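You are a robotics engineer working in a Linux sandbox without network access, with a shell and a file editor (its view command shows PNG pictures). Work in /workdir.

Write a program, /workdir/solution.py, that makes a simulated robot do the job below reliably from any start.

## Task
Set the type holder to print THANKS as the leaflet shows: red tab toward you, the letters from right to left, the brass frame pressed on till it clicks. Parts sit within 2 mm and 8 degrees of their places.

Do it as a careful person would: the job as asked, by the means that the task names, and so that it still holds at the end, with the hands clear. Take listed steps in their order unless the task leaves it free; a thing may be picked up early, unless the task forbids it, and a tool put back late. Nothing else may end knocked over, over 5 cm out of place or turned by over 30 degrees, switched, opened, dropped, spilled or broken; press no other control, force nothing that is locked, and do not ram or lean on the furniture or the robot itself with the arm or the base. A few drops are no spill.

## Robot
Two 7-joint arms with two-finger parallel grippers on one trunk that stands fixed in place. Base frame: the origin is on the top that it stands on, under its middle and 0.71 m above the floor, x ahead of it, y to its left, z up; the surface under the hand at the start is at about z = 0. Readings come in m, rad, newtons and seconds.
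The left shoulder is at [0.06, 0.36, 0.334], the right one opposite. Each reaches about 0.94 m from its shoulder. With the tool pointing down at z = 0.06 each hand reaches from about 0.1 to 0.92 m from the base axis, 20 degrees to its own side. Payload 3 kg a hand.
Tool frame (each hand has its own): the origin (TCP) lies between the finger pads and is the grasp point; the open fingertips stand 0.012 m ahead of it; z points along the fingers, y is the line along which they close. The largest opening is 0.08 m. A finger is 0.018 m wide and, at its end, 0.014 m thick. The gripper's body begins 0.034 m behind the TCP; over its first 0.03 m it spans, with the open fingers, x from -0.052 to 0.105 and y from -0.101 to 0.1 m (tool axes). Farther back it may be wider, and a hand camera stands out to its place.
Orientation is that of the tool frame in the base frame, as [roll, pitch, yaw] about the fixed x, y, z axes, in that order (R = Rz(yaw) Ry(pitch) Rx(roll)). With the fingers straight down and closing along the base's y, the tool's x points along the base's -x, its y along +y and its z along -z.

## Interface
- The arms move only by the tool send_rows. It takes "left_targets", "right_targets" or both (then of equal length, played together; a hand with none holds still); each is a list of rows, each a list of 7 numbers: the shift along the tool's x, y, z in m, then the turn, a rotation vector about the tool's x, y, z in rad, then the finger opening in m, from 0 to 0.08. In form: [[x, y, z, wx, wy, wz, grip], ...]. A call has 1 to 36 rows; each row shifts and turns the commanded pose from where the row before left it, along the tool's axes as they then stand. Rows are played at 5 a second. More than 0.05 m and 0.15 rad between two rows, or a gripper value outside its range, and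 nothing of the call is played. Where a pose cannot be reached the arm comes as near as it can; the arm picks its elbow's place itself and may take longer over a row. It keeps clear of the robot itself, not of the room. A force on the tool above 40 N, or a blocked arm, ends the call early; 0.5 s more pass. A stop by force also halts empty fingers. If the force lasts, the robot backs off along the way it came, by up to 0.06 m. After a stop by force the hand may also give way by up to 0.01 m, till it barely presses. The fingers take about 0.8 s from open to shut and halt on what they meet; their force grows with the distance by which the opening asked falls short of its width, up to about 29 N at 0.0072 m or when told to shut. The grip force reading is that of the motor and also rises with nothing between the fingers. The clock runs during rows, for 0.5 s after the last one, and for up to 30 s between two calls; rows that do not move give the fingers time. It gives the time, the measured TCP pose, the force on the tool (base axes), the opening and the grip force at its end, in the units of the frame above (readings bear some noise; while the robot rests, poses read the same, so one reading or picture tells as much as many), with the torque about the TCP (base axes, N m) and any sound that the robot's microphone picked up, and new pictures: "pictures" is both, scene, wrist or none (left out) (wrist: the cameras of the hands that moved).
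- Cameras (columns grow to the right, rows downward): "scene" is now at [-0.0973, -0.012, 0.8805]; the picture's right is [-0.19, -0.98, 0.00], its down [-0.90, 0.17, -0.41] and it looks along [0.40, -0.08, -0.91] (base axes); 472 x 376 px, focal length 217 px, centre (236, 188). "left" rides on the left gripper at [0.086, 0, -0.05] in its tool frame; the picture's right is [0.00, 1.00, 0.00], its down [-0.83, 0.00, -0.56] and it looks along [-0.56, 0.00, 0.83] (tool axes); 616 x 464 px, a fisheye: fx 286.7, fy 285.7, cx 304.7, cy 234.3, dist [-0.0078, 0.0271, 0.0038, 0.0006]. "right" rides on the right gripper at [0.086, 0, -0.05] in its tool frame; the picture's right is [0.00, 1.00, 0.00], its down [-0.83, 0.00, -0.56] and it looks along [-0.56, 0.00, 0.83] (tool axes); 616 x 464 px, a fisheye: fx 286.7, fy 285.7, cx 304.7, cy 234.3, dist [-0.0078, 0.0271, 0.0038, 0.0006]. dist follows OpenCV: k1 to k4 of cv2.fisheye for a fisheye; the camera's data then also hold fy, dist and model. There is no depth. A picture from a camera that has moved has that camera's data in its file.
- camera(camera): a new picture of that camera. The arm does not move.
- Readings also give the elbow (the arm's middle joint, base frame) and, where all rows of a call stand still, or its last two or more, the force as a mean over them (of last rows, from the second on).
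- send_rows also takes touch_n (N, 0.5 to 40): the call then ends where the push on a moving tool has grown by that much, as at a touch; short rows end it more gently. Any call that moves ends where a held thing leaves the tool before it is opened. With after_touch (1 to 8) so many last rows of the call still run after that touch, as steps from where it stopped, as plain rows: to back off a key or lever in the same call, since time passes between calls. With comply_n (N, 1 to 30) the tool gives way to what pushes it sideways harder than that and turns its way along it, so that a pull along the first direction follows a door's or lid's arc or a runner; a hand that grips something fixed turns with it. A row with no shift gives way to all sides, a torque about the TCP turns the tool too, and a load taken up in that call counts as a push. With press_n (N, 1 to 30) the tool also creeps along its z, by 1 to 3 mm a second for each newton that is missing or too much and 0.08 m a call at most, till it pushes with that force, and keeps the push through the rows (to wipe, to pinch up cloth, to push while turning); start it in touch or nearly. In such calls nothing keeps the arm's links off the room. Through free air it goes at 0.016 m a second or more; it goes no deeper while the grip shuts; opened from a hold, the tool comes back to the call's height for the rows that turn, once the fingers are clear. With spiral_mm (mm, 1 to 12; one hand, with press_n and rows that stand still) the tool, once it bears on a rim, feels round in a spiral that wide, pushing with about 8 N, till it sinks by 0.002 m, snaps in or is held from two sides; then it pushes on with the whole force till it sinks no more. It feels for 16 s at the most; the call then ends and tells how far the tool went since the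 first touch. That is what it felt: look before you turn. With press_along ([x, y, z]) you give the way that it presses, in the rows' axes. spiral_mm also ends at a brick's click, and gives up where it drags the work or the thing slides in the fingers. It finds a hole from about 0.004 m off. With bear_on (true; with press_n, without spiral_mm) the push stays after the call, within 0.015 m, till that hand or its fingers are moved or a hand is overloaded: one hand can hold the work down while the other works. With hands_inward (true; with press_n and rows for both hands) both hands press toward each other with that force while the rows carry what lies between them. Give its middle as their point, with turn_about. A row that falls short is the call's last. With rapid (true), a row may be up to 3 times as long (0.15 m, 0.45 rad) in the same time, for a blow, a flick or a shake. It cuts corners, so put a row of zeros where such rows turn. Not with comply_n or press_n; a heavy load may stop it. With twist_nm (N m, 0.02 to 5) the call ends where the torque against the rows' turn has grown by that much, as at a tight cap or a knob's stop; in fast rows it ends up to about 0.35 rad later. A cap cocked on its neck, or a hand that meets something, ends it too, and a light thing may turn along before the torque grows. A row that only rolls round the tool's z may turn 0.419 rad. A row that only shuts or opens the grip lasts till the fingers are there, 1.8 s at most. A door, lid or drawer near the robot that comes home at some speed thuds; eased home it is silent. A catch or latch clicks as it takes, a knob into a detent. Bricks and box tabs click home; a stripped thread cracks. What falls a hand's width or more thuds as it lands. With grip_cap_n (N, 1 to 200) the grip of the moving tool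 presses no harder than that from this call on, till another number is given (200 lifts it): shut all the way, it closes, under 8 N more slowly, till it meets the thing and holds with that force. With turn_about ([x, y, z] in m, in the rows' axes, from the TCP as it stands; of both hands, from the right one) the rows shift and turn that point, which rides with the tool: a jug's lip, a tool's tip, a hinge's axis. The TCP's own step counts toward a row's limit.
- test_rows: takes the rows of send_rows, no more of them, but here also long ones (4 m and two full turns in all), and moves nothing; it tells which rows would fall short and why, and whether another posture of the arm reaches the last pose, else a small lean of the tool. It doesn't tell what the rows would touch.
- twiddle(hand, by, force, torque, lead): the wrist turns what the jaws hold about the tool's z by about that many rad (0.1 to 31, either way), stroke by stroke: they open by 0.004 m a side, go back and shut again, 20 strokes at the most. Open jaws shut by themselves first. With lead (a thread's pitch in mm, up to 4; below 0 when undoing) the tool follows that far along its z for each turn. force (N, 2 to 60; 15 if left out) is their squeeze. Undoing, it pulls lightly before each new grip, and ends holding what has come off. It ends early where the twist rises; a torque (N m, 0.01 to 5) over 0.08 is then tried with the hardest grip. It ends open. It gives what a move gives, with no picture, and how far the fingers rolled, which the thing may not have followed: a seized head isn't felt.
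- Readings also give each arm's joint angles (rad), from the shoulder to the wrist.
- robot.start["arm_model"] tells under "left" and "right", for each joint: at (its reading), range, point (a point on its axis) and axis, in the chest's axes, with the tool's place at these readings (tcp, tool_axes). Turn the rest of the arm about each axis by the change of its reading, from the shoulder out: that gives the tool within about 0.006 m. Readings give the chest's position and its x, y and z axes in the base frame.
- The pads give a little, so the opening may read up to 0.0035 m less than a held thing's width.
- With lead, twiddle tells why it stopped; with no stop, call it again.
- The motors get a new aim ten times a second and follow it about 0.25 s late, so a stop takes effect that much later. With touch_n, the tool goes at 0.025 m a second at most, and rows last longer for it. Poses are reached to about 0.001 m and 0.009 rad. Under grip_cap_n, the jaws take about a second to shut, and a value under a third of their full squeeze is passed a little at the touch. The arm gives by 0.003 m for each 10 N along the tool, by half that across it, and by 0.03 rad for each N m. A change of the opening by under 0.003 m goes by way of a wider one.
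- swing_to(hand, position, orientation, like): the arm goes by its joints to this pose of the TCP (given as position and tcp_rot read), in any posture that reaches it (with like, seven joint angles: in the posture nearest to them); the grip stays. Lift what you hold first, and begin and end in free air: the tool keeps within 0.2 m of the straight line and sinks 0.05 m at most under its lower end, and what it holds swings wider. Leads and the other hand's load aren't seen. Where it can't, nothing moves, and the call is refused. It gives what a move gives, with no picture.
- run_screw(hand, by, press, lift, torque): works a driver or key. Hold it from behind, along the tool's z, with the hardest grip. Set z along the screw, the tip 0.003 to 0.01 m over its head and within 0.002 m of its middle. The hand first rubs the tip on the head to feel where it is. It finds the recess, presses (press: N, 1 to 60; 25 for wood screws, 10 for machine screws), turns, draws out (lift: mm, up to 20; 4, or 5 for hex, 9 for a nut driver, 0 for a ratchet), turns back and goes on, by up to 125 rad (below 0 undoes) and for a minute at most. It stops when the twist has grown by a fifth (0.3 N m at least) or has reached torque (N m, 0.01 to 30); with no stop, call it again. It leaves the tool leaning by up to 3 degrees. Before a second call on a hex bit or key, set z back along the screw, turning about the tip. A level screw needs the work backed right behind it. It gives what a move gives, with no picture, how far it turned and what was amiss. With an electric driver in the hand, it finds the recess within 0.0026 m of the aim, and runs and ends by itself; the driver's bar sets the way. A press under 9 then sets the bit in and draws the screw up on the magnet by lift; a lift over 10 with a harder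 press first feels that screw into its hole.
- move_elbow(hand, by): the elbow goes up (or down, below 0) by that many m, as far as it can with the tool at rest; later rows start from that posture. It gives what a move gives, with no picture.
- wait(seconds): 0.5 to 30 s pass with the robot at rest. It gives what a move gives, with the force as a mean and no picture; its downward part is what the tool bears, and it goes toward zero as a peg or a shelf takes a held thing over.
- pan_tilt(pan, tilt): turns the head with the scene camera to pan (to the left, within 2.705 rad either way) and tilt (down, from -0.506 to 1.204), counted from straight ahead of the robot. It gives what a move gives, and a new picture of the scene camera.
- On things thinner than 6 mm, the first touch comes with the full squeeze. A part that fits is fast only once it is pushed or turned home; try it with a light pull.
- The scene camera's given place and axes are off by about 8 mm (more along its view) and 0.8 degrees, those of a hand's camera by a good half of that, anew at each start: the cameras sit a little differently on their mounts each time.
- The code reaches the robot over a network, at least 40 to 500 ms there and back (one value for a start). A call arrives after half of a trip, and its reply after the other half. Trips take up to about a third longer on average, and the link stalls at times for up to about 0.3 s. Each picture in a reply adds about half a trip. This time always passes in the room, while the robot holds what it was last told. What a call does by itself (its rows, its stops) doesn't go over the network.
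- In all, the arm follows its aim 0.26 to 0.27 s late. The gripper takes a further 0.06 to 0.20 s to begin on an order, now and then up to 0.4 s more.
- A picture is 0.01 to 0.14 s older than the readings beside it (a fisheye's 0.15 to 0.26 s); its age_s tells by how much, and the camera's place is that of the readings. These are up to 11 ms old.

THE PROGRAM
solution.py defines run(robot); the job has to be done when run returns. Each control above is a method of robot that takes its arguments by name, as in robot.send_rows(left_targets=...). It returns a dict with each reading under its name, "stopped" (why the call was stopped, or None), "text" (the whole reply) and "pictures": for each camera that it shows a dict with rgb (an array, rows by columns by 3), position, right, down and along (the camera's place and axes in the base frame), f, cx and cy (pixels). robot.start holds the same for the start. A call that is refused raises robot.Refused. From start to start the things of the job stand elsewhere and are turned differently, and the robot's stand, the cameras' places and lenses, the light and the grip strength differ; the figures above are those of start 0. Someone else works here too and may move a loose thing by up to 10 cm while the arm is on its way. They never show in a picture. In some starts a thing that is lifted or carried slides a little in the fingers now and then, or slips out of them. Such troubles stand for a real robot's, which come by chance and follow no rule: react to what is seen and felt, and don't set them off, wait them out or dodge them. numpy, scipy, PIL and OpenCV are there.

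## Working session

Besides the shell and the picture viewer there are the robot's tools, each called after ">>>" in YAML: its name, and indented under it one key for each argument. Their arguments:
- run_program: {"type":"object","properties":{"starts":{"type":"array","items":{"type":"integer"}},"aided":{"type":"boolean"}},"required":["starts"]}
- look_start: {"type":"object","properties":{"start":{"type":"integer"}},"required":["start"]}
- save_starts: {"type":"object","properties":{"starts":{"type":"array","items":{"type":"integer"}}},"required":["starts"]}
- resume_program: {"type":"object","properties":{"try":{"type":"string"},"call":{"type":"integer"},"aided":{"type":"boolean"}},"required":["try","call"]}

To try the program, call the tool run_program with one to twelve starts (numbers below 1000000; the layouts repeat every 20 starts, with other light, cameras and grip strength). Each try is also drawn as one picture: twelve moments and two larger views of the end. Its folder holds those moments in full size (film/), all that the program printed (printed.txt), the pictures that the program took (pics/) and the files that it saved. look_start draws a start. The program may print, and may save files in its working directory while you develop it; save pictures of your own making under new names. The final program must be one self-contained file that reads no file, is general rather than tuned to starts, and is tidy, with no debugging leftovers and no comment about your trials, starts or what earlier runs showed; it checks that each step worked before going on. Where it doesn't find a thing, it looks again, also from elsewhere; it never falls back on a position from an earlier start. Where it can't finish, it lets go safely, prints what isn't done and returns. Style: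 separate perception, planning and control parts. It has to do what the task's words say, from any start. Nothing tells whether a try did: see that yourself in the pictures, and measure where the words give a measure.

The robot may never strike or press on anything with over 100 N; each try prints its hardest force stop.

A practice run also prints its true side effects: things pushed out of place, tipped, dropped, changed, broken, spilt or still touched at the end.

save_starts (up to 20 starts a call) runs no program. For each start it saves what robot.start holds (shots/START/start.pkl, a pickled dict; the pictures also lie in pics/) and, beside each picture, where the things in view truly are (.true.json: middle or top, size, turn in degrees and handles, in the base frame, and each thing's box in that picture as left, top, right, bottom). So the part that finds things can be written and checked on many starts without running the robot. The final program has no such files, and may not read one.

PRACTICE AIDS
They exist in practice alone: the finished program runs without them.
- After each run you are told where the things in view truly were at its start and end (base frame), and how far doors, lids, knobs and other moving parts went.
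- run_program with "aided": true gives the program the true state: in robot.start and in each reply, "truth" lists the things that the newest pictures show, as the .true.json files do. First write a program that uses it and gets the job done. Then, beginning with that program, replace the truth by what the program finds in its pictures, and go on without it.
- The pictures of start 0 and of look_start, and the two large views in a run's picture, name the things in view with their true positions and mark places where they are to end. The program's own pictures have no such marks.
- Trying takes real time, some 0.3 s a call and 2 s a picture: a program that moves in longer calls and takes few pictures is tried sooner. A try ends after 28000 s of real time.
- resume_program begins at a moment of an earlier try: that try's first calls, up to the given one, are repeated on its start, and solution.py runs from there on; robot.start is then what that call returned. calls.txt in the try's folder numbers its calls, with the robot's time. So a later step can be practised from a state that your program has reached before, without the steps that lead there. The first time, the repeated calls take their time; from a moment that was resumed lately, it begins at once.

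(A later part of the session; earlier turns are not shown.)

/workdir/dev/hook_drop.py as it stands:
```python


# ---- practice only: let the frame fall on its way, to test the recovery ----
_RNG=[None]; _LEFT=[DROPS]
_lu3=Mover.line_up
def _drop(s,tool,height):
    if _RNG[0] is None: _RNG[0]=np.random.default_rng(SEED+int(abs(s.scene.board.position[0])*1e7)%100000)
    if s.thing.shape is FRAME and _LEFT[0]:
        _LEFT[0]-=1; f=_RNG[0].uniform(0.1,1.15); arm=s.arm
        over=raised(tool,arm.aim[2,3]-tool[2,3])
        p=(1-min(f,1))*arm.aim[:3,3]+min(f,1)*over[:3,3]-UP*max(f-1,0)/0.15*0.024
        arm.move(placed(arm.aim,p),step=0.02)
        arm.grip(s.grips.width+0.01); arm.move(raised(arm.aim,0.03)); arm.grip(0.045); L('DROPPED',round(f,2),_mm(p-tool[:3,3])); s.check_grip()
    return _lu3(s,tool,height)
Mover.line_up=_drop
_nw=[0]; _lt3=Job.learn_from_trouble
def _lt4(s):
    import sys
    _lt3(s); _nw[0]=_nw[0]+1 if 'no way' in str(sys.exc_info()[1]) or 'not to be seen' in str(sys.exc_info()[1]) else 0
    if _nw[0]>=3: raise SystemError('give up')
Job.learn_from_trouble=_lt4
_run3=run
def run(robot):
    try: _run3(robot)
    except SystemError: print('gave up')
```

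```bash
cd /workdir && ls && wc -l src/*.py && cat build.sh mk.sh mkdrop.sh
```

```text
build.sh
data
dev
final_044.py
last.sh
lg.sh
lib.py
mk.sh
mkdrop.sh
mkresume.sh
mkstress.sh
mont.py
pics
runs
shots
solution.py
src
src_bak_027
src_bak_043
src_bak_044
start0
tab.py
v
   130 src/a_geometry.py
   194 src/b_models.py
   177 src/c_views.py
   125 src/d_fitting.py
   178 src/e_search.py
    48 src/f_stereo.py
   111 src/g_blocks.py
   238 src/h_scene.py
    46 src/hh_tracking.py
    85 src/i_reach.py
   488 src/j_planning.py
   146 src/k_control.py
   221 src/l_handling.py
    72 src/m_survey.py
   150 src/n_job.py
  2409 total
#!/bin/bash
cd /workdir && cat src/*.py > lib.py
#!/bin/bash
cd /workdir && ./build.sh && cat lib.py dev/hook_log.py > solution.py && python -c "import solution" && rm -f log.txt
#!/bin/bash
cd /workdir && ./mk.sh && (echo; echo "DROPS=$1; SEED=$2"; cat dev/hook_drop.py) >> solution.py && python -c "import solution" && rm -f log.txt
```

```bash
cd /workdir && cat src/j_planning.py
```

```text
# =============================================================================
# Planning: room for the hand
# =============================================================================
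@dataclass
class Part:
    """Points on a moving part, how far its skin may lie from them, and the room it wants."""

    points: np.ndarray
    slack: float
    wanted: float

    def outermost(self):
        return self.points[ConvexHull(self.points).vertices]


def skin_of(solids, spacing):
    return np.vstack([surface_points(solid, spacing) for solid in solids])


@functools.cache
def hand_parts(width, opening):
    """The fingers over their whole stroke, the hand and the wrist."""
    both = np.concatenate([finger_solids(width), finger_solids(opening)], 1)
    fingers = np.stack([both.min(1), both.max(1)], 1)
    tips = np.vstack([skin_of(fingers[::4], 3.3 * MM), skin_of(fingers, 7 * MM)])
    return [Part(tips, 0, 4 * MM), Part(skin_of(HAND_SOLIDS, 12 * MM), 5 * MM, 10 * MM),
            Part(skin_of(WRIST_SOLIDS, 40 * MM), 12 * MM, 20 * MM)]


class Terrain:
    """The scene as a height map, grown by several radii to tell how near things come."""

    RADII = np.array([0, 1.5, 3, 6, 12, 24]) * MM
    ASIDE = np.float32([0, 0.8, 2.3, 4.5, 9, 18]) * MM
    LEAST_ROOM = 0.38

    def __init__(self, scene, *without):
        self.grid = scene.grid
        skins = np.vstack([thing.skin for thing in scene.things(*without)])
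        self.heights = np.maximum(scene.clutter, self.grid.highest(skins))
        self.layers = np.dstack([self.grid.grown(self.heights, radius) for radius in self.RADII])

    def room(self, tools, part, every=1):
        """For each pose, the part's distance from everything as a share of what it wants."""
        points = transform(tools, part.points[::every]).astype(np.float32)
        above = np.maximum(points[..., 2:] - self.grid.read(self.layers, points), 0)
        aside = np.maximum(self.ASIDE - np.float32(part.slack), 0)
        return np.sqrt((above ** 2 + aside ** 2).reshape(len(tools), -1).min(1)) / part.wanted

    def risk(self, tools, parts):
        """For each pose, a cost for lack of room; infinite where the hand does not fit."""
        risks = np.zeros(len(tools))
        for every, part in itertools.product((23, 5, 1), parts):
            fitting = np.flatnonzero(risks < np.inf)
            for chunk in np.split(fitting, range(200, len(fitting), 200)) if len(fitting) else []:
                room = self.room(tools[chunk], part, every)
                lack = 2 * ramp(room, 1, 0) ** 2 * (every == 1)
                risks[chunk] += np.where(room < self.LEAST_ROOM, np.inf, lack)
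        return risks

    def shows(self, point, eye):
        line = point + np.linspace(0.06, 1, 60)[:, None] * (eye - point)
        return (line[:, 2] > self.grid.read(self.heights, line)).all()

    def route(self, reach, start, end, opening, held=None):
        """Up, across and down to the end, no higher than is needed."""
        fingers, *others = hand_parts(opening, opening)
        parts = [Part(fingers.points[::3], 5 * MM, 15 * MM), *others]
        if held:
            parts.append(Part(transform(held.pose, skin_of(held.shape.solids, 7 * MM)), 9 * MM, 15 * MM))
        for height in np.arange(min(start[2, 3], end[2, 3]), 0.4, 0.02):
            up, over = (raised(tool, max(height - tool[2, 3], 0)) for tool in (start, end))
            way = np.array(reach.stages(up, over, 12 * MM, 6 * DEG))
            if all(self.room(way, part).min() > 0.85 for part in parts):
                break
        return [up] * (distance(start, up) > MM) + [over] * (distance(over, end) > MM) + [end]


# =============================================================================
# Planning: grips
# =============================================================================
PAD_MIDDLE = 3.5 * MM
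PAD = surface_points(box(16, 0, (-4, 11)), 2.5 * MM)
PAD_RIM = surface_points(box(21, 0, (-8, 13.5)), 1.5 * MM)
STEEPEST_HAND, STEEPEST_PINCH = 58 * DEG, 22 * DEG
GENTLE_SQUEEZE, FULL_SQUEEZE = 12, 200
# Heights in mm of the pads' middle over the top of the holder or the frame, and their costs.
PAD_HEIGHTS = [(2, 1.0), (0.5, 0.4), (-1.5, 0), (-3.5, 0)]
SIDE_RAIL, END_RAIL = box(166, (10.9, 27), (-14.5, 0)), box((69.4, 83), 54, (-14.5, 0))


@dataclass
class Grips:
    """Tool poses in a thing's own frame that share a closing axis and an opening, and their costs."""

    width: float
    opening: float
    holds: np.ndarray
    costs: np.ndarray
    arm: "Arm" = None
    force: float = FULL_SQUEEZE
    through_window: bool = False

    @property
    def parts(self):
        return hand_parts(min(self.width + 3 * MM, self.opening), self.opening)

    def costing(self, more):
        """With these costs added, and without the grips that they rule out."""
        costs = self.costs + more
        return replace(self, holds=self.holds[costs < np.inf], costs=costs[costs < np.inf])

    def backed_off(self, tool, by):
        """The tool drawn straight out of the window, else upward between the planes of its fingers."""
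        across = tool[:3, 1]
        return pose(by * (-tool[:3, 2] if self.through_window else unit(UP - across * across[2]))) @ tool


def covered(solids, axis, points):
    """For each point and box, whether the box lies behind the point along the axis."""
    inside = (points[..., None, :] >= solids[:, 0]) & (points[..., None, :] <= solids[:, 1])
    return np.delete(inside, axis, -1).all(-1)


def pinches(solids, axis, angles, spots):
    """Grips across an axis, with the pads' middle at each spot and turned by each angle."""
    closing = [turn(z=np.pi / 2), np.eye(4), turn(x=np.pi / 2)][axis]
    turns = [closing @ turn(y=angle * DEG) @ turn(z=flip) @ FINGERS_DOWN @ shift(z=-PAD_MIDDLE)
             for angle in angles for flip in (0, np.pi)]
    holds = np.array([pose(spot) @ turned for spot in spots for turned in turns])
    sizes = (solids[:, 1] - solids[:, 0])[:, axis]
    widths = (covered(solids, axis, transform(holds, PAD_RIM)).any(1) * sizes).max(1)
    touching = covered(solids, axis, transform(holds, PAD)) & (sizes == widths[:, None])[:, None]
    contact = touching.any(2).mean(1)
    costs = np.where(contact > 0.28, 1.2 * (1 - contact), np.inf)
    return [Grips(width, width + 2 * play, holds, costs).costing(np.where(widths == width, extra, np.inf))
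            for width in np.unique(sizes) for play, extra in ((6 * MM, 0), (2.5 * MM, 0.6))]


def spots_at(x, y, z):
    return np.array(list(itertools.product(x, y, z))) * MM


@functools.cache
def grips_of(shape):
    if shape is BLOCK:
        across, along, angles = (-6, -3, 0, 3, 6), np.arange(-9.5, 15, 3), range(0, 360, 5)
        wood, whole = shape.solids[:2], np.array([box(13, 15, (-12, 16))])
        upright = [pinches(wood, 0, angles, spots_at([0], across, along)),
                   pinches(wood, 1, angles, spots_at(across, [0], along))]
        lengthwise = pinches(whole, 2, angles[::3], spots_at(across, across, [2]))
        groups = sum(upright, []) + [grips.costing(1) for grips in lengthwise]
    else:
        angles, along = range(-20, 21, 5), range(-30, 31, 10)
        groups = [grips.costing(cost) for depth, cost in PAD_HEIGHTS
                  for grips in pinches(shape.solids[:1], 1, angles, spots_at(along, [0], [depth]))]
    return [grips.costing(np.abs(grips.holds[:, 0, 3]) / (40 * MM)) for grips in groups if len(grips.holds)]


def rolled(grips, angle):
    """The grips with one finger lower than the other."""
    roll = shift(z=PAD_MIDDLE) @ turn(x=angle * DEG) @ shift(z=-PAD_MIDDLE)
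    return replace(grips, opening=grips.width + 15 * MM, holds=grips.holds @ roll)


def twisted(grips, angle, block):
    """The grips turned about the vertical, so that they meet the block's corners."""
    holds = turn(*angle * DEG * block.pose[2, :3]) @ grips.holds
    span = 2 * np.abs((BLOCK.corners - holds[0, :3, 3]) @ holds[0, :3, 1]).max()
    turned = replace(grips, width=BLOCK_WIDTH, opening=round(span + 7 * MM, 3), holds=holds)
    return turned.costing((angle / 45) ** 2)


def askew_grips(thing):
    """Grips with the hand turned against the thing's faces: loose, but they fit in tight places."""
    roomy = [grips.costing(2) for grips in grips_of(thing.shape) if grips.opening - grips.width > 10 * MM]
    if thing.shape is not BLOCK:
        return [rolled(grips, angle) for grips in roomy for angle in (-10, -6, 6, 10)]
    gentle = [replace(grips, force=GENTLE_SQUEEZE) for grips in roomy]
    return ([rolled(grips, angle) for grips in gentle for angle in (-20, -12, 12, 20)] +
            [twisted(grips, angle, thing) for grips in gentle for angle in (-35, -18, 18, 35)])


@functools.cache
def rail_grips():
    """Grips on one of the frame's four rails, with a finger in its window."""
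    groups = []
    for sign, (height, cost) in itertools.product((1, -1), [(3.2, 1.5), *PAD_HEIGHTS]):
        side, end = (np.sort(rail * (sign, sign, 1), axis=0)[None] for rail in (SIDE_RAIL, END_RAIL))
        on_side = pinches(side, 1, (-15, 0, 15), spots_at(range(-50, 51, 25), [20 * sign], [height]))[0]
        on_side = on_side.costing(cost + np.abs(on_side.holds[:, 0, 3]) / (50 * MM))
        groups += [rolled(on_side, angle).costing((angle / 15) ** 2) for angle in (-15, -8, 0, 8, 15)]
        on_end = pinches(end, 0, (-8, 0, 8), spots_at([76 * sign], [0], [height]))[0]
        groups.append(on_end.costing(cost + 2))
    return [replace(grips, opening=24 * MM, through_window=True) for grips in groups]


# =============================================================================
# Planning: moving a thing
# =============================================================================
TAB_TOWARD_ROBOT = turn(z=-np.pi / 2)
STANDING = np.eye(4)
LYING = [turn(y=90 * DEG), turn(y=-90 * DEG), turn(x=103 * DEG), turn(x=-103 * DEG)]
# How far a standing block may lean about its x and its y axis and still fall back.
TIPPING = np.array([37, 29]) * DEG
HOOK_OPENING, HOOK_SPOTS = 22 * MM, spots_at(range(-45, 46, 15), [0], (0, 2.5))
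HOOK_ANGLES = np.arange(18, 35, 4) * DEG
SAFE_COST, HOPELESS_COST, DETOUR_GAIN = 2.4, 8.0, 0.5


@dataclass
class Plan:
    """An arm grips the thing at hold and lets it go at goal; it then comes to rest.

    later is the cost of the next stage, stages_left the number of stages still to come.
    """

    cost: float
    thing: Thing
    grips: Grips
    hold: np.ndarray
    goal: np.ndarray
    rest: np.ndarray
    later: float = 0.0
    stages_left: int = 0
    is_drag: bool = False

    @property
    def arm(self):
        return self.grips.arm

    @property
    def take(self):
        return self.thing.pose @ self.hold

    @property
    def leave(self):
        return self.goal @ self.hold

    @property
    def space(self):
        """Points in the room that the plan needs."""
        hand = np.vstack([part.points for part in self.grips.parts[:2]])
        resting = self.thing.at(self.rest)
        return np.vstack([transform(self.take, hand), transform(self.leave, hand), resting.skin])


def rank_of(cost, later):
    return cost + 0.4 * later


def ranked(plans):
    return sorted(plans, key=lambda plan: rank_of(plan.cost, plan.later))


def one_of_each_kind(items, kind_of):
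    kinds = {}
    for item in items:
        kinds.setdefault(kind_of(item), item)
    return list(kinds.values())


def kind_of_grip(arm, hold, fineness):
    return arm.side, *np.round(fineness * hold[:3, :3]).ravel()


def over_board(board, points, margin):
    inside = np.abs(transform(inverse(board.pose), points)) < BOARD.solids[0, 1] - margin
    return inside[..., :2].all(-1)


def seats_for(scene, thing):
    """The poses in which a block or the frame is in its place; the next free pocket for an unread block."""
    if thing.shape is FRAME:
        seat, half_turn = FRAME_SEAT, True
    else:
        seat = pocket(WORD.index(thing.letter or scene.missing_letters()[0]))
        half_turn = thing.letter in (None, *HALF_TURN_LETTERS)
    return [scene.holder.pose @ seat @ turn(z=angle) for angle in (0, np.pi)[:1 + half_turn]]


def holder_is_ready(scene):
    """The tab points toward the robot, and no pocket hangs over the board's edge."""
    holder = scene.holder
    pockets = transform(holder.pose, [pocket(index)[:3, 3] for index in range(len(WORD))])
    borne = holder.bottom < 3 * MM or over_board(scene.board, pockets, 6 * MM).all()
    turned = np.linalg.norm(offset(placed(TAB_TOWARD_ROBOT, holder.position), holder.pose)[3:])
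    return borne and tilt_of(holder.pose) < 2 * DEG and turned < 15 * DEG


def bare_board_costs(grips, holds, thing):
    """For each hold, a cost for the hand's nearness to a bare board on which the thing rests."""
    tools = thing.pose @ holds
    tips, hand = (transform(tools, part.outermost)[..., 2].min(1) - thing.bottom for part in grips.parts[:2])
    lean, pinch = tilt_of(tools @ FINGERS_DOWN), np.abs(tools[:, 2, 1])
    fits = ((lean < STEEPEST_HAND) & (pinch < np.sin(STEEPEST_PINCH))
            & (tips > 1.5 * MM) & (hand > 4 * MM - BOARD_HEIGHT))
    return np.where(fits, 2 * ramp(tips, 4 * MM, 0) ** 2 + ramp(hand, 10 * MM, -BOARD_HEIGHT), np.inf)


def releases(choice, thing, leans):
    """Ways to let the thing go on a bare board so that it falls into its pose, best first.

    Each holds the cost, the grips, the hold and the thing as it leans.
    """
    def kind_of(release):
        _, grips, hold, leaning = release
        return kind_of_grip(grips.arm, leaning.pose @ hold, 4)

    found = []
    for grips, lean in itertools.product(choice, leans):
        axis = grips.holds[0, :3, 1]
        tipping = TIPPING[np.abs(axis[:2]).argmax()]
        if abs(lean) < tipping - 7 * DEG:
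            leaning = thing.at(thing.pose @ turn(*lean * axis))
            costs = grips.costs + 2 * (lean / tipping) ** 2
            ranks = costs + bare_board_costs(grips, grips.holds, leaning)
            found += [(ranks[index], costs[index], grips, grips.holds[index], leaning)
                      for index in np.flatnonzero(ranks < np.inf)]
    found = [release[1:] for release in sorted(found, key=lambda release: release[0])[:2000]]
    return one_of_each_kind(found, kind_of)


class Planner:
    """Finds ways to move one thing toward its place or, with room_for, out of that plan's way."""

    def __init__(self, scene, arms, thing, ignored=(), room_for=None):
        self.scene, self.arms, self.thing = scene, arms, thing
        self.terrain = Terrain(scene, thing, *ignored)
        self.goes_aside = room_for is not None
        space = room_for.space if room_for else np.zeros((0, 3))
        self.reserved = scene.grid.grown(scene.grid.highest(space[space[:, 2] < 60 * MM]), 15 * MM) > 0
        self.known_places = {}

    def hand_costs(self, grips, tools, steepest=STEEPEST_HAND):
        """For each tool pose, a cost for the hand's lean, the arm's strain and the lack of room."""
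        lean = tilt_of(tools @ FINGERS_DOWN) / steepest
        costs = np.where(lean <= 1, 0.3 * lean ** 2, np.inf) + grips.arm.reach.cost(tools)
        costs[costs < np.inf] += self.terrain.risk(tools[costs < np.inf], grips.parts)
        return costs

    def for_arms(self, choice, costs_of):
        """The grips for each of the arms, with more costs."""
        choice = [replace(grips, arm=arm) for grips in choice for arm in self.arms]
        choice = [grips.costing(costs_of(grips)) for grips in choice]
        return [grips for grips in choice if len(grips.holds)]

    def pick_ups(self, choice):
        return self.for_arms(choice, lambda grips: self.hand_costs(grips, self.thing.pose @ grips.holds))

    def to_seats(self, choice):
        """Plans that put the thing into its place with one of the grips."""
        plans = []
        for seat, grips in itertools.product(seats_for(self.scene, self.thing), choice):
            grips = grips.costing(self.hand_costs(grips, seat @ grips.holds, 21 * DEG))
            plans += [Plan(cost, self.thing, grips, hold, seat, seat)
                      for cost, hold in zip(grips.costs, grips.holds)]
        return ranked(plans)

    def free_places(self, lie, yaws, step, margin):
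        """Poses of the thing on free parts of the board, and their costs."""
        board = self.scene.board
        height = board.position[2] - self.thing.at(lie).bottom
        spots = transform(board.pose, Grid((0, 0), BOARD.solids[0, 1, :2], step).cells().reshape(-1, 3))
        places = np.array([pose([*spot[:2], height]) @ turn(z=yaw) @ lie for spot in spots for yaw in yaws])
        borne = over_board(board, transform(places, self.thing.shape.corners), margin).all(1)
        return self.unblocked(places[borne])

    def unblocked(self, places):
        """The places that nothing else takes up, and a cost for being hemmed in."""
        grid, outline = self.scene.grid, transform(places, skin_of(self.thing.shape.solids, 10 * MM))
        blocked = grid.read(self.terrain.layers, outline).max(1) > BOARD_HEIGHT + 2 * MM
        free = ~blocked[:, 3] & ~grid.read(self.reserved, outline).any(1)
        return places[free], blocked[free] @ (0, 0, 0, 0, 0.8, 0.4)

    def places(self, lie):
        """Where the thing may come to rest in this lie, with the costs of that and of the next stage."""
        if self.thing.shape is HOLDER:
            places, costs = self.free_places(lie, [yaw_of(TAB_TOWARD_ROBOT)], 6 * MM, -6 * MM)
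            way = np.linalg.norm(places[:, :2, 3] - self.thing.position[:2], axis=1)
            return places, costs + way / (30 * MM), 0 * costs
        if lie.tobytes() not in self.known_places:
            margin = 10 * MM if self.thing.shape is BLOCK else -12 * MM
            places, costs = self.free_places(lie, np.arange(0, 360, 15) * DEG, 15 * MM, margin)
            if self.thing.shape is FRAME:
                # What the frame lies on has not been seen.
                costs += ramp(self.thing.gap_to(places[:, :3, 3]), 35 * MM, 0)
            self.known_places[lie.tobytes()] = places, costs, self.later_costs(lie, places)
        return self.known_places[lie.tobytes()]

    def later_costs(self, lie, places):
        """The cost of taking the thing from each of the places on to its next stage."""
        resting = self.thing.at(lie)
        choice = self.for_arms(grips_of(resting.shape),
                               lambda grips: bare_board_costs(grips, grips.holds, resting))
        plans = self.to_seats(choice) if lie is STANDING else self.onto_board(choice, STANDING)
        plans = [plan for plan in plans if plan.later < HOPELESS_COST]
        costs = np.full(len(places), HOPELESS_COST)
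        for plan in one_of_each_kind(plans, lambda plan: kind_of_grip(plan.arm, plan.hold, 2))[:10]:
            known = plan.cost - bare_board_costs(plan.grips, plan.hold[None], resting)
            dearer = costs > known
            total = known + self.hand_costs(plan.grips, places[dearer] @ plan.hold)
            costs[dearer] = np.minimum(costs[dearer], total)
        return costs

    def onto_board(self, choice, lie, leaning=True):
        """Plans that set the thing down on the board with one of the grips."""
        leans = np.arange(-28, 29, 4) * DEG if leaning and self.thing.shape is BLOCK else [0]
        stages_left, plans = 1 if lie is STANDING else 2, []
        for cost, grips, hold, thing in releases(choice, self.thing.at(lie), leans)[:16]:
            places, costs, later = self.places(lie)
            goals = places @ inverse(lie) @ thing.pose
            goals[:, 2, 3] = self.scene.board.position[2] - thing.bottom
            costs = cost + costs + grips.arm.reach.cost(goals @ hold)
            chosen = np.argsort(rank_of(costs, later))[:min(1000, np.isfinite(costs).sum())]
            costs[chosen] += self.terrain.risk(goals[chosen] @ hold, grips.parts)
            plans += [Plan(costs[i], self.thing, grips, hold, goals[i], places[i], later[i], stages_left)
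                      for i in chosen if costs[i] < np.inf]
        return ranked(plans)

    def drags(self):
        """Plans that hook a finger into a leaning frame's window and pull downhill till it lies flat."""
        frame = self.thing.pose @ turn(z=np.pi * (self.thing.pose[2, 1] > 0))
        slope = np.arctan2(-frame[2, 1], frame[2, 2])
        if not 10 * DEG < slope < 65 * DEG:
            return []
        flat = pose([*frame[:2, 3], USUAL_HEIGHT[FRAME]]) @ turn(z=yaw_of(frame))
        rests = np.array([flat @ shift(y=pull * MM) for pull in range(25, 75, 5)])
        rests, costs = self.unblocked(rests[over_board(self.scene.board, rests[:, :3, 3], 10 * MM)])
        later, angles, plans = self.later_costs(STANDING, rests), set(np.minimum(HOOK_ANGLES, slope)), []
        hooks = itertools.product(self.arms, (0, np.pi), angles, HOOK_SPOTS)
        for arm, flip, askew, (along, _, shallower) in hooks:
            hand = shift(along, HOOK_OPENING / 2) @ turn(z=flip) @ FINGERS_DOWN
            height = 7 * MM - WINDOW_HALF * np.sin(askew) + shallower
            take = frame @ turn(x=askew) @ shift(0, 7 * MM, height) @ hand
            leaves = rests @ shift(0, WINDOW_HALF, 6 * MM) @ hand
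            hold = inverse(self.thing.pose) @ take
            cost = abs(along) / (40 * MM) + shallower / (4 * MM)
            grips = Grips(HOOK_OPENING, HOOK_OPENING, hold[None], np.array([cost]), arm)
            totals = costs + grips.costs + self.hand_costs(grips, take[None]) + self.hand_costs(grips, leaves)
            goals = leaves @ inverse(hold)
            plans += [Plan(totals[i], self.thing, grips, hold, goals[i], rests[i], later[i], 1, is_drag=True)
                      for i in np.flatnonzero(totals < np.inf)]
        return ranked(plans)

    def stages(self):
        """Plans into the seat, then those that stand the thing up, then those that lay it in the open."""
        shape = self.thing.shape
        for askew in (False, True):
            choice = self.pick_ups(askew_grips(self.thing) if askew else grips_of(shape))
            if not (askew or self.goes_aside) and (shape is FRAME or self.thing.letter):
                yield self.to_seats(choice)
            for lies in ([STANDING], LYING)[:1 + (shape is BLOCK)]:
                plans = ranked(plan for lie in lies for plan in self.onto_board(choice, lie, not askew))
                yield [plan for plan in plans if self.goes_aside or plan.later < HOPELESS_COST]
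            if shape is FRAME and not askew:
                yield self.onto_board(self.pick_ups(rail_grips()), STANDING)

    def plans(self, safe_cost=SAFE_COST):
        """The safe plans of the first stage that has any; else all of them, the least risky first."""
        risky = []
        for plans in self.stages():
            safe_cost = min([safe_cost] + [max(plan.cost, plan.later) - DETOUR_GAIN for plan in risky])
            safe = [plan for plan in plans
                    if plan.cost < safe_cost and (self.goes_aside or plan.later + 0.2 < safe_cost)]
            if safe:
                return safe
            risky += plans
        return sorted(risky, key=lambda plan: plan.cost + plan.later + 1.5 * plan.stages_left)


def letter_views(scene, arms, block):
    """Arms and tool poses from which the camera faces the block's letter, best first."""
    face, normal = transform(block.pose, LETTER_LEVEL * UP), block.pose[:3, 2]
    terrain, found = Terrain(scene), []
    for arm in arms:
        tools = np.array([aimed_at(arm.lens.mount, face, yaw * DEG, pitch * DEG, 0.15)
                          for yaw in range(0, 360, 15) for pitch in (-30, -15, 0, 15)])
        eyes = (tools @ arm.lens.mount)[:, :3, 3]
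        facing = unit(eyes - face) @ normal
        risks = terrain.risk(raised(tools, -15 * MM), hand_parts(FULL_OPENING, FULL_OPENING))
        costs = np.where(facing > 0.5, 3 * (1 - facing), np.inf) + arm.reach.cost(tools) + risks
        found += [(cost, arm, tool) for cost, tool, eye in zip(costs, tools, eyes)
                  if cost < np.inf and terrain.shows(face, eye)]
    return [view[1:] for view in sorted(found, key=lambda view: view[0])]
```

```bash
cd /workdir && cat src/k_control.py src/l_handling.py
```

```text
# =============================================================================
# Control: one arm
# =============================================================================
FULL_OPENING = 0.08
MOST_ROWS = 36
TRAVEL_HEIGHT = 0.38
OUT_OF_REACH = "out of reach"
# Joint angles at the parking pose from which the elbow stays up on the way to the board.
HOME_POSTURE = np.array([0, -44, -33, 138, -21, 81, -20]) * DEG


class Arm:
    """Moves a hand through poses given in the base frame, and takes its pictures."""

    def __init__(self, robot, side):
        self.robot, self.side = robot, side
        self.reach = Reach(robot.start, side)
        self.read(robot.start)
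        self.aim = self.asked = self.tool
        self.opening, self.lens = FULL_OPENING, None

    def read(self, reply):
        self.reply = reply
        self.tool = pose(reply[f"{self.side}_position"],
                         Rotation.from_euler("xyz", reply[f"{self.side}_tcp_rot"]).as_matrix())
        self.gap = reply[f"{self.side}_finger_gap"]
        self.joints = np.array(reply[f"{self.side}_joint angles"])

    def height_over(self, target):
        return self.tool[2, 3] - target[2, 3]

    def rows(self, poses, step, angle):
        """Rows through the poses, with a still row at each corner."""
        rows, last = [], self.aim
        for target in poses:
            rows += [[0.0] * 6] * bool(rows)
            for stage in self.reach.stages(last, target, step, angle):
                rows.append(offset(last, stage).tolist())
                last = stage
        return [row + [float(self.opening)] for row in rows]

    def send(self, rows, **options):
        """Play the rows; why the hand did not get to their end, or None."""
        self.read(self.robot.send_rows(**{f"{self.side}_targets": rows}, **options))
        self.asked = functools.reduce(np.matmul, [nudge(row[:6]) for row in rows], self.aim)
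        missed = (np.abs(offset(self.asked, self.tool)) > spread(3, 3, 1.5, 1.5)).any()
        fell_short = missed and OUT_OF_REACH in self.reply["text"]
        stopped = self.reply["stopped"] or (OUT_OF_REACH if fell_short else None)
        self.aim = self.tool if stopped or "press_n" in options else self.asked
        return stopped

    def still(self, count):
        return [[0.0] * 6 + [float(self.opening)]] * count

    def move(self, *poses, step=0.04):
        """Go through the poses; Trouble if the hand is stopped on the way."""
        rows = self.rows(poses, step, 0.13)
        for first in range(0, len(rows), MOST_ROWS):
            stopped = self.send(rows[first:first + MOST_ROWS])
            if stopped == OUT_OF_REACH:
                self.read(self.robot.move_elbow(hand=self.side, by=0.4))
                self.aim = self.tool
                stopped = self.send(self.rows([self.asked], step, 0.13)[:MOST_ROWS])
            if stopped:
                raise Trouble(f"the {self.side} hand did not get there ({stopped.split(';')[0]})")

    def can_follow(self, poses):
        rows = self.rows(poses, 0.2, 0.8)
        rows = [row for row in rows if any(row[:6])] or rows
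        try:
            reply = self.robot.test_rows(**{f"{self.side}_targets": rows})
        except self.robot.Refused:
            return False
        return "fall short" not in reply["text"]

    def look(self, *poses):
        """Go through the poses, come to rest and take a picture."""
        if poses:
            self.move(*poses)
        self.send(self.still(2), pictures="wrist")
        if distance(self.aim, self.tool) > 2.5 * MM:
            self.aim = self.tool
        picture = self.reply["pictures"][self.side]
        self.lens = self.lens or Lens(picture, self.tool)
        return View(self.lens, picture["rgb"], self.tool, self.gap)

    def grip(self, opening, force=FULL_SQUEEZE):
        self.opening = min(opening, FULL_OPENING)
        self.send(self.still(2), grip_cap_n=force)

    def settle(self, target, tolerance, tries=3):
        """Correct the aim till the hand's reading is at the target."""
        for _ in range(tries):
            miss = offset(self.tool, target)
            if np.linalg.norm(miss[:3]) < tolerance and np.linalg.norm(miss[3:]) < 0.5 * DEG:
                break
            self.move(self.aim @ nudge(miss))

    def feel_toward(self, target, force, step):
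        """Go slowly to the target; whether something was touched before."""
        step = max(step, distance(self.aim, target) / (MOST_ROWS - 1))
        return bool(self.send(self.rows([target], step, 0.05), touch_n=force))

    def press(self, force, **options):
        """Push straight down with this force; whether a click was heard."""
        self.send(self.still(4), press_n=force, press_along=(-self.aim[2, :3]).tolist(), **options)
        return any(sound in str(self.reply.get("heard")) for sound in ("snap", "click"))

    def park(self):
        """Raise the hand clear of everything and take it out of the way, in its usual posture."""
        parking = self.reach.parking()
        if distance(self.tool, parking) > 0.02:
            self.rise()
            self.opening = FULL_OPENING
            self.send(self.rows([parking], 0.045, 0.145)[:MOST_ROWS])
        if distance(self.tool, parking) > 0.02 or np.abs(self.joints - HOME_POSTURE).max() > 15 * DEG:
            self.swing(parking, HOME_POSTURE)

    def swing(self, target, posture):
        angles = Rotation.from_matrix(target[:3, :3]).as_euler("xyz")
        self.read(self.robot.swing_to(hand=self.side, position=target[:3, 3].tolist(),
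                                      orientation=angles.tolist(), like=posture.tolist()))
        self.aim = self.tool

    def come_down_straight(self, target):
        """Start afresh and go to the target from high above it, in a straight posture."""
        opening, above = self.opening, placed(target, [*target[:2, 3], TRAVEL_HEIGHT])
        self.park()
        with contextlib.suppress(self.robot.Refused):
            self.swing(above, self.reach.straight_posture(above))
        self.opening = opening
        self.move(above, target)

    def rise(self):
        """Go straight up to the travel height; where the joints do not allow it, ease the wrist too."""
        top = raised(self.aim, TRAVEL_HEIGHT - self.aim[2, 3])
        for target in (top, tool_pose(top[:3, 3], self.reach.easy_yaw(top))):
            if self.tool[2, 3] < TRAVEL_HEIGHT - 0.03:
                self.send(self.rows([target], 0.04, 0.13)[:MOST_ROWS])

    def unwind(self):
        """Start afresh from the parking pose once the shoulder has wound itself up."""
        if abs(self.joints[2]) > 40 * DEG:
            self.park()


# =============================================================================
# Control: picking up and putting down
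# =============================================================================
HOVER = 45 * MM
SQUEEZE = 9 * MM
TOUCH_FORCE = 5


class Mover:
    """Carries out one plan, looking before and after each part of it."""

    def __init__(self, scene, terrain, plan):
        self.scene, self.terrain, self.plan = scene, terrain, plan
        self.arm, self.thing, self.grips = plan.arm, plan.thing, plan.grips
        self.held = self.taken_at = self.trying = None

    def route(self, end):
        return self.terrain.route(self.arm.reach, self.arm.aim, end, self.grips.opening, self.held)

    def tool_for(self, thing_pose):
        return thing_pose @ inverse(self.held.pose)

    def can_reach(self, *tools):
        """Whether the arm can go down to these poses, one after the other."""
        poses = [self.arm.aim]
        for tool in tools:
            hover = self.grips.backed_off(tool, HOVER)
            poses += self.terrain.route(self.arm.reach, poses[-1], hover, self.grips.opening)
            poses += [tool, raised(tool, HOVER)]
        return self.arm.can_follow(poses[1:])

    @property
    def is_holding(self):
        return self.held is not None and self.arm.gap > self.grips.width - 3.5 * MM

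    def check_grip(self):
        if not self.is_holding or self.arm.gap > self.grips.opening - 4 * MM:
            raise Trouble(f"the {self.thing.shape.name} is not held as it should be")

    def approach(self):
        """Bring the hand over the thing; whether the arm can go on from the posture that it arrives in."""
        arm, plan = self.arm, self.plan
        hover = self.grips.backed_off(plan.take, HOVER)
        arm.opening, self.trying = self.grips.opening, plan.take
        arm.move(*self.route(hover))
        if not self.can_reach(plan.take, plan.leave):
            arm.come_down_straight(hover)
        self.trying = None
        return self.can_reach(plan.take, plan.leave)

    def reach_for(self):
        """Bring the open fingers round the thing; it as it is seen, or None if that calls for a new plan."""
        arm, thing, hold = self.arm, self.thing, self.plan.hold
        view, others = arm.look(), self.scene.near(thing)
        seen = find_again(thing, view, others)
        read = reread(seen, view, others)
        has_moved = seat_error(read, thing.pose, read.letter in HALF_TURN_LETTERS) > 4 * MM
        if has_moved or read.letter != thing.letter:
            self.scene.replace(thing, read)
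            return None
        target = self.trying = seen.pose @ hold
        near = self.grips.backed_off(target, 28 * MM)
        arm.move(near)
        arm.settle(near, (0.5 if self.grips.through_window else 1.2) * MM)
        if not arm.feel_toward(arm.aim @ inverse(arm.tool) @ target, TOUCH_FORCE, 5 * MM):
            arm.settle(target, MM, 2)
        elif arm.height_over(target) < 2 * MM:
            arm.move(raised(arm.aim, MM))
        else:
            raise Trouble(f"the fingers met something beside the {thing.shape.name}")
        return seen

    def take_hold(self, seen):
        arm, hold = self.arm, self.plan.hold
        arm.grip(self.grips.width - SQUEEZE, self.grips.force)
        self.taken_at = arm.tool
        self.held = seen.at(inverse(hold @ nudge(offset(seen.pose @ hold, arm.tool) * (1, 0, 1, 0, 1, 0))))
        self.check_grip()

    def lift(self):
        self.arm.move(raised(self.arm.aim, HOVER), step=0.015)
        self.check_grip()
        self.trying = None

    def let_go(self):
        """Open the fingers and draw back."""
        self.arm.grip(self.grips.opening)
        self.held = None
        self.arm.move(self.grips.backed_off(self.arm.aim, HOVER), step=0.02)

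    def set_down(self):
        tool = self.tool_for(self.plan.goal)
        self.arm.move(*self.route(raised(tool, HOVER)))
        self.check_grip()
        self.arm.move(raised(tool, 12 * MM), step=0.02)
        self.arm.feel_toward(raised(tool, -6 * MM), 2.5, MM)
        self.let_go()
        self.see_where_it_rests()

    def drag(self):
        """Pull, then ease the finger off the thing and draw it out."""
        arm = self.arm
        start = arm.aim
        arm.feel_toward(self.plan.leave, 15, 3 * MM)
        eased = pose(3 * MM * unit((start - arm.aim)[:3, 3])) @ arm.aim
        arm.move(eased, raised(eased, HOVER), step=0.02)
        self.trying = None
        self.see_where_it_rests()

    def see_where_it_rests(self):
        view, expected = self.arm.look(), self.thing.at(self.plan.rest)
        others = self.scene.near(expected, self.thing)
        seen = find_again(expected, view, others, 12 * MM, range(-36, 37, 6))
        self.scene.replace(self.thing, reread(seen, view, others))

    def put_back(self):
        """After trouble: leave what is still held where it came from, else below the hand."""
        arm = self.arm
        if self.is_holding and distance(arm.tool, self.taken_at) > 5 * MM:
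            with contextlib.suppress(Trouble):
                arm.move(raised(arm.aim, 30 * MM))
                arm.move(*self.route(raised(self.taken_at, HOVER)))
                arm.move(raised(self.taken_at, 8 * MM), step=0.02)
        if self.is_holding:
            arm.feel_toward(raised(arm.aim, self.taken_at[2, 3] - arm.aim[2, 3] - 15 * MM), 2.5, MM)
        if self.held:
            self.let_go()

    def aim_at_seat(self, seat, outlook):
        """From the outlook, see the holder and the held thing together; the tool's pose for the seat."""
        scene = self.scene
        view = self.arm.look(*self.route(outlook @ self.tool_for(scene.holder.pose @ seat)))
        self.check_grip()
        self.held = find_held(self.held, view)
        in_hand = self.held.at(view.tool @ self.held.pose)
        others = [in_hand, *scene.seated, *scene.near(scene.holder, self.thing)]
        scene.holder = find_again(scene.holder, view, others, yaws=(-3, 0, 3))
        return self.tool_for(scene.holder.pose @ seat)

    def line_up(self, tool, height):
        """Go across till over the pose, then down to this height above it."""
        arm, above = self.arm, raised(tool, height)
        arm.move(raised(tool, arm.aim[2, 3] - tool[2, 3]), above, step=0.02)
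        arm.settle(above, 0.4 * MM, 4)

    def insert_block(self):
        arm, scene, index = self.arm, self.scene, WORD.index(self.thing.letter)
        seat = inverse(scene.holder.pose) @ self.plan.goal
        for _ in range(3):
            tool = self.aim_at_seat(seat, shift(z=36 * MM))
            self.line_up(tool, POCKET_DEPTH + 3 * MM)
            arm.feel_toward(arm.aim @ inverse(arm.tool) @ raised(tool, -3 * MM), TOUCH_FORCE, MM)
            if arm.height_over(tool) > 2 * MM:
                arm.press(10, spiral_mm=3)
            if arm.height_over(tool) < 3 * MM:
                break
            arm.move(raised(arm.aim, 25 * MM), step=0.01)
        else:
            raise Trouble(f"the {WORD[index]} does not go into its pocket")
        self.let_go()
        view = arm.look()
        others = scene.near(scene.holder, self.thing) + scene.seated
        placed_block = self.thing.at(scene.holder.pose @ seat)
        scene.holder = find_again(scene.holder, view, [placed_block, *others], yaws=(-3, 0, 3))
        block = pocket_block(scene.holder, index, [view], others)
        if not (block and is_seated(block, scene.holder, index)):
            raise Trouble(f"the {WORD[index]} does not sit in its pocket")
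        scene.blocks.remove(self.thing)
        scene.filled.add(index)

    def press_home(self, tool):
        """Press the frame down toward this pose and, if it goes home, let go and look; whether it did."""
        arm, scene = self.arm, self.scene
        clicked = arm.press(14, spiral_mm=3)
        if not clicked and arm.height_over(tool) < 8 * MM:
            clicked = arm.press(25)
        if not clicked and arm.height_over(tool) > MM:
            return False
        pressed = self.thing.at(tool @ self.held.pose)
        self.let_go()
        view = arm.look()
        seen = find_again(pressed, view, scene.seated)
        scene.frame = seen if clicked else fit(seen, [view], LOOSE, scene.seated)
        if not frame_is_on(scene.frame, scene.holder, PRESSED_ON):
            raise Trouble("the frame does not sit on the holder")
        scene.frame_is_pressed = True
        return True

    def put_frame_on(self):
        arm, scene = self.arm, self.scene
        seat = inverse(scene.holder.pose) @ self.plan.goal
        sides = [shift(*side * scene.holder.pose[:2, 1], 42 * MM) for side in (-75 * MM, 75 * MM)]
        tools = [side @ self.tool_for(self.plan.goal) for side in sides]
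        costs = [distance(tool, arm.tool) + (arm.reach.strain(tool) > 1) for tool in tools]
        outlook = sides[np.argmin(costs)]
        for _ in range(3):
            tool = self.aim_at_seat(seat, outlook)
            self.line_up(tool, 18 * MM)
            if self.press_home(tool):
                return
            arm.move(raised(tool, 42 * MM), step=0.01)
        raise Trouble("the frame does not click on")

    def carry_out(self):
        seen = self.reach_for()
        if not seen:
            return
        if self.plan.is_drag:
            self.drag()
            return
        self.take_hold(seen)
        lies_loosely_on = seen.shape is FRAME and frame_is_on(seen, self.scene.holder, LOOSELY_ON)
        if lies_loosely_on and not self.plan.stages_left and self.press_home(self.tool_for(self.plan.goal)):
            return
        self.lift()
        if self.plan.stages_left:
            self.set_down()
        elif self.thing.shape is BLOCK:
            self.insert_block()
        else:
            self.put_frame_on()
```

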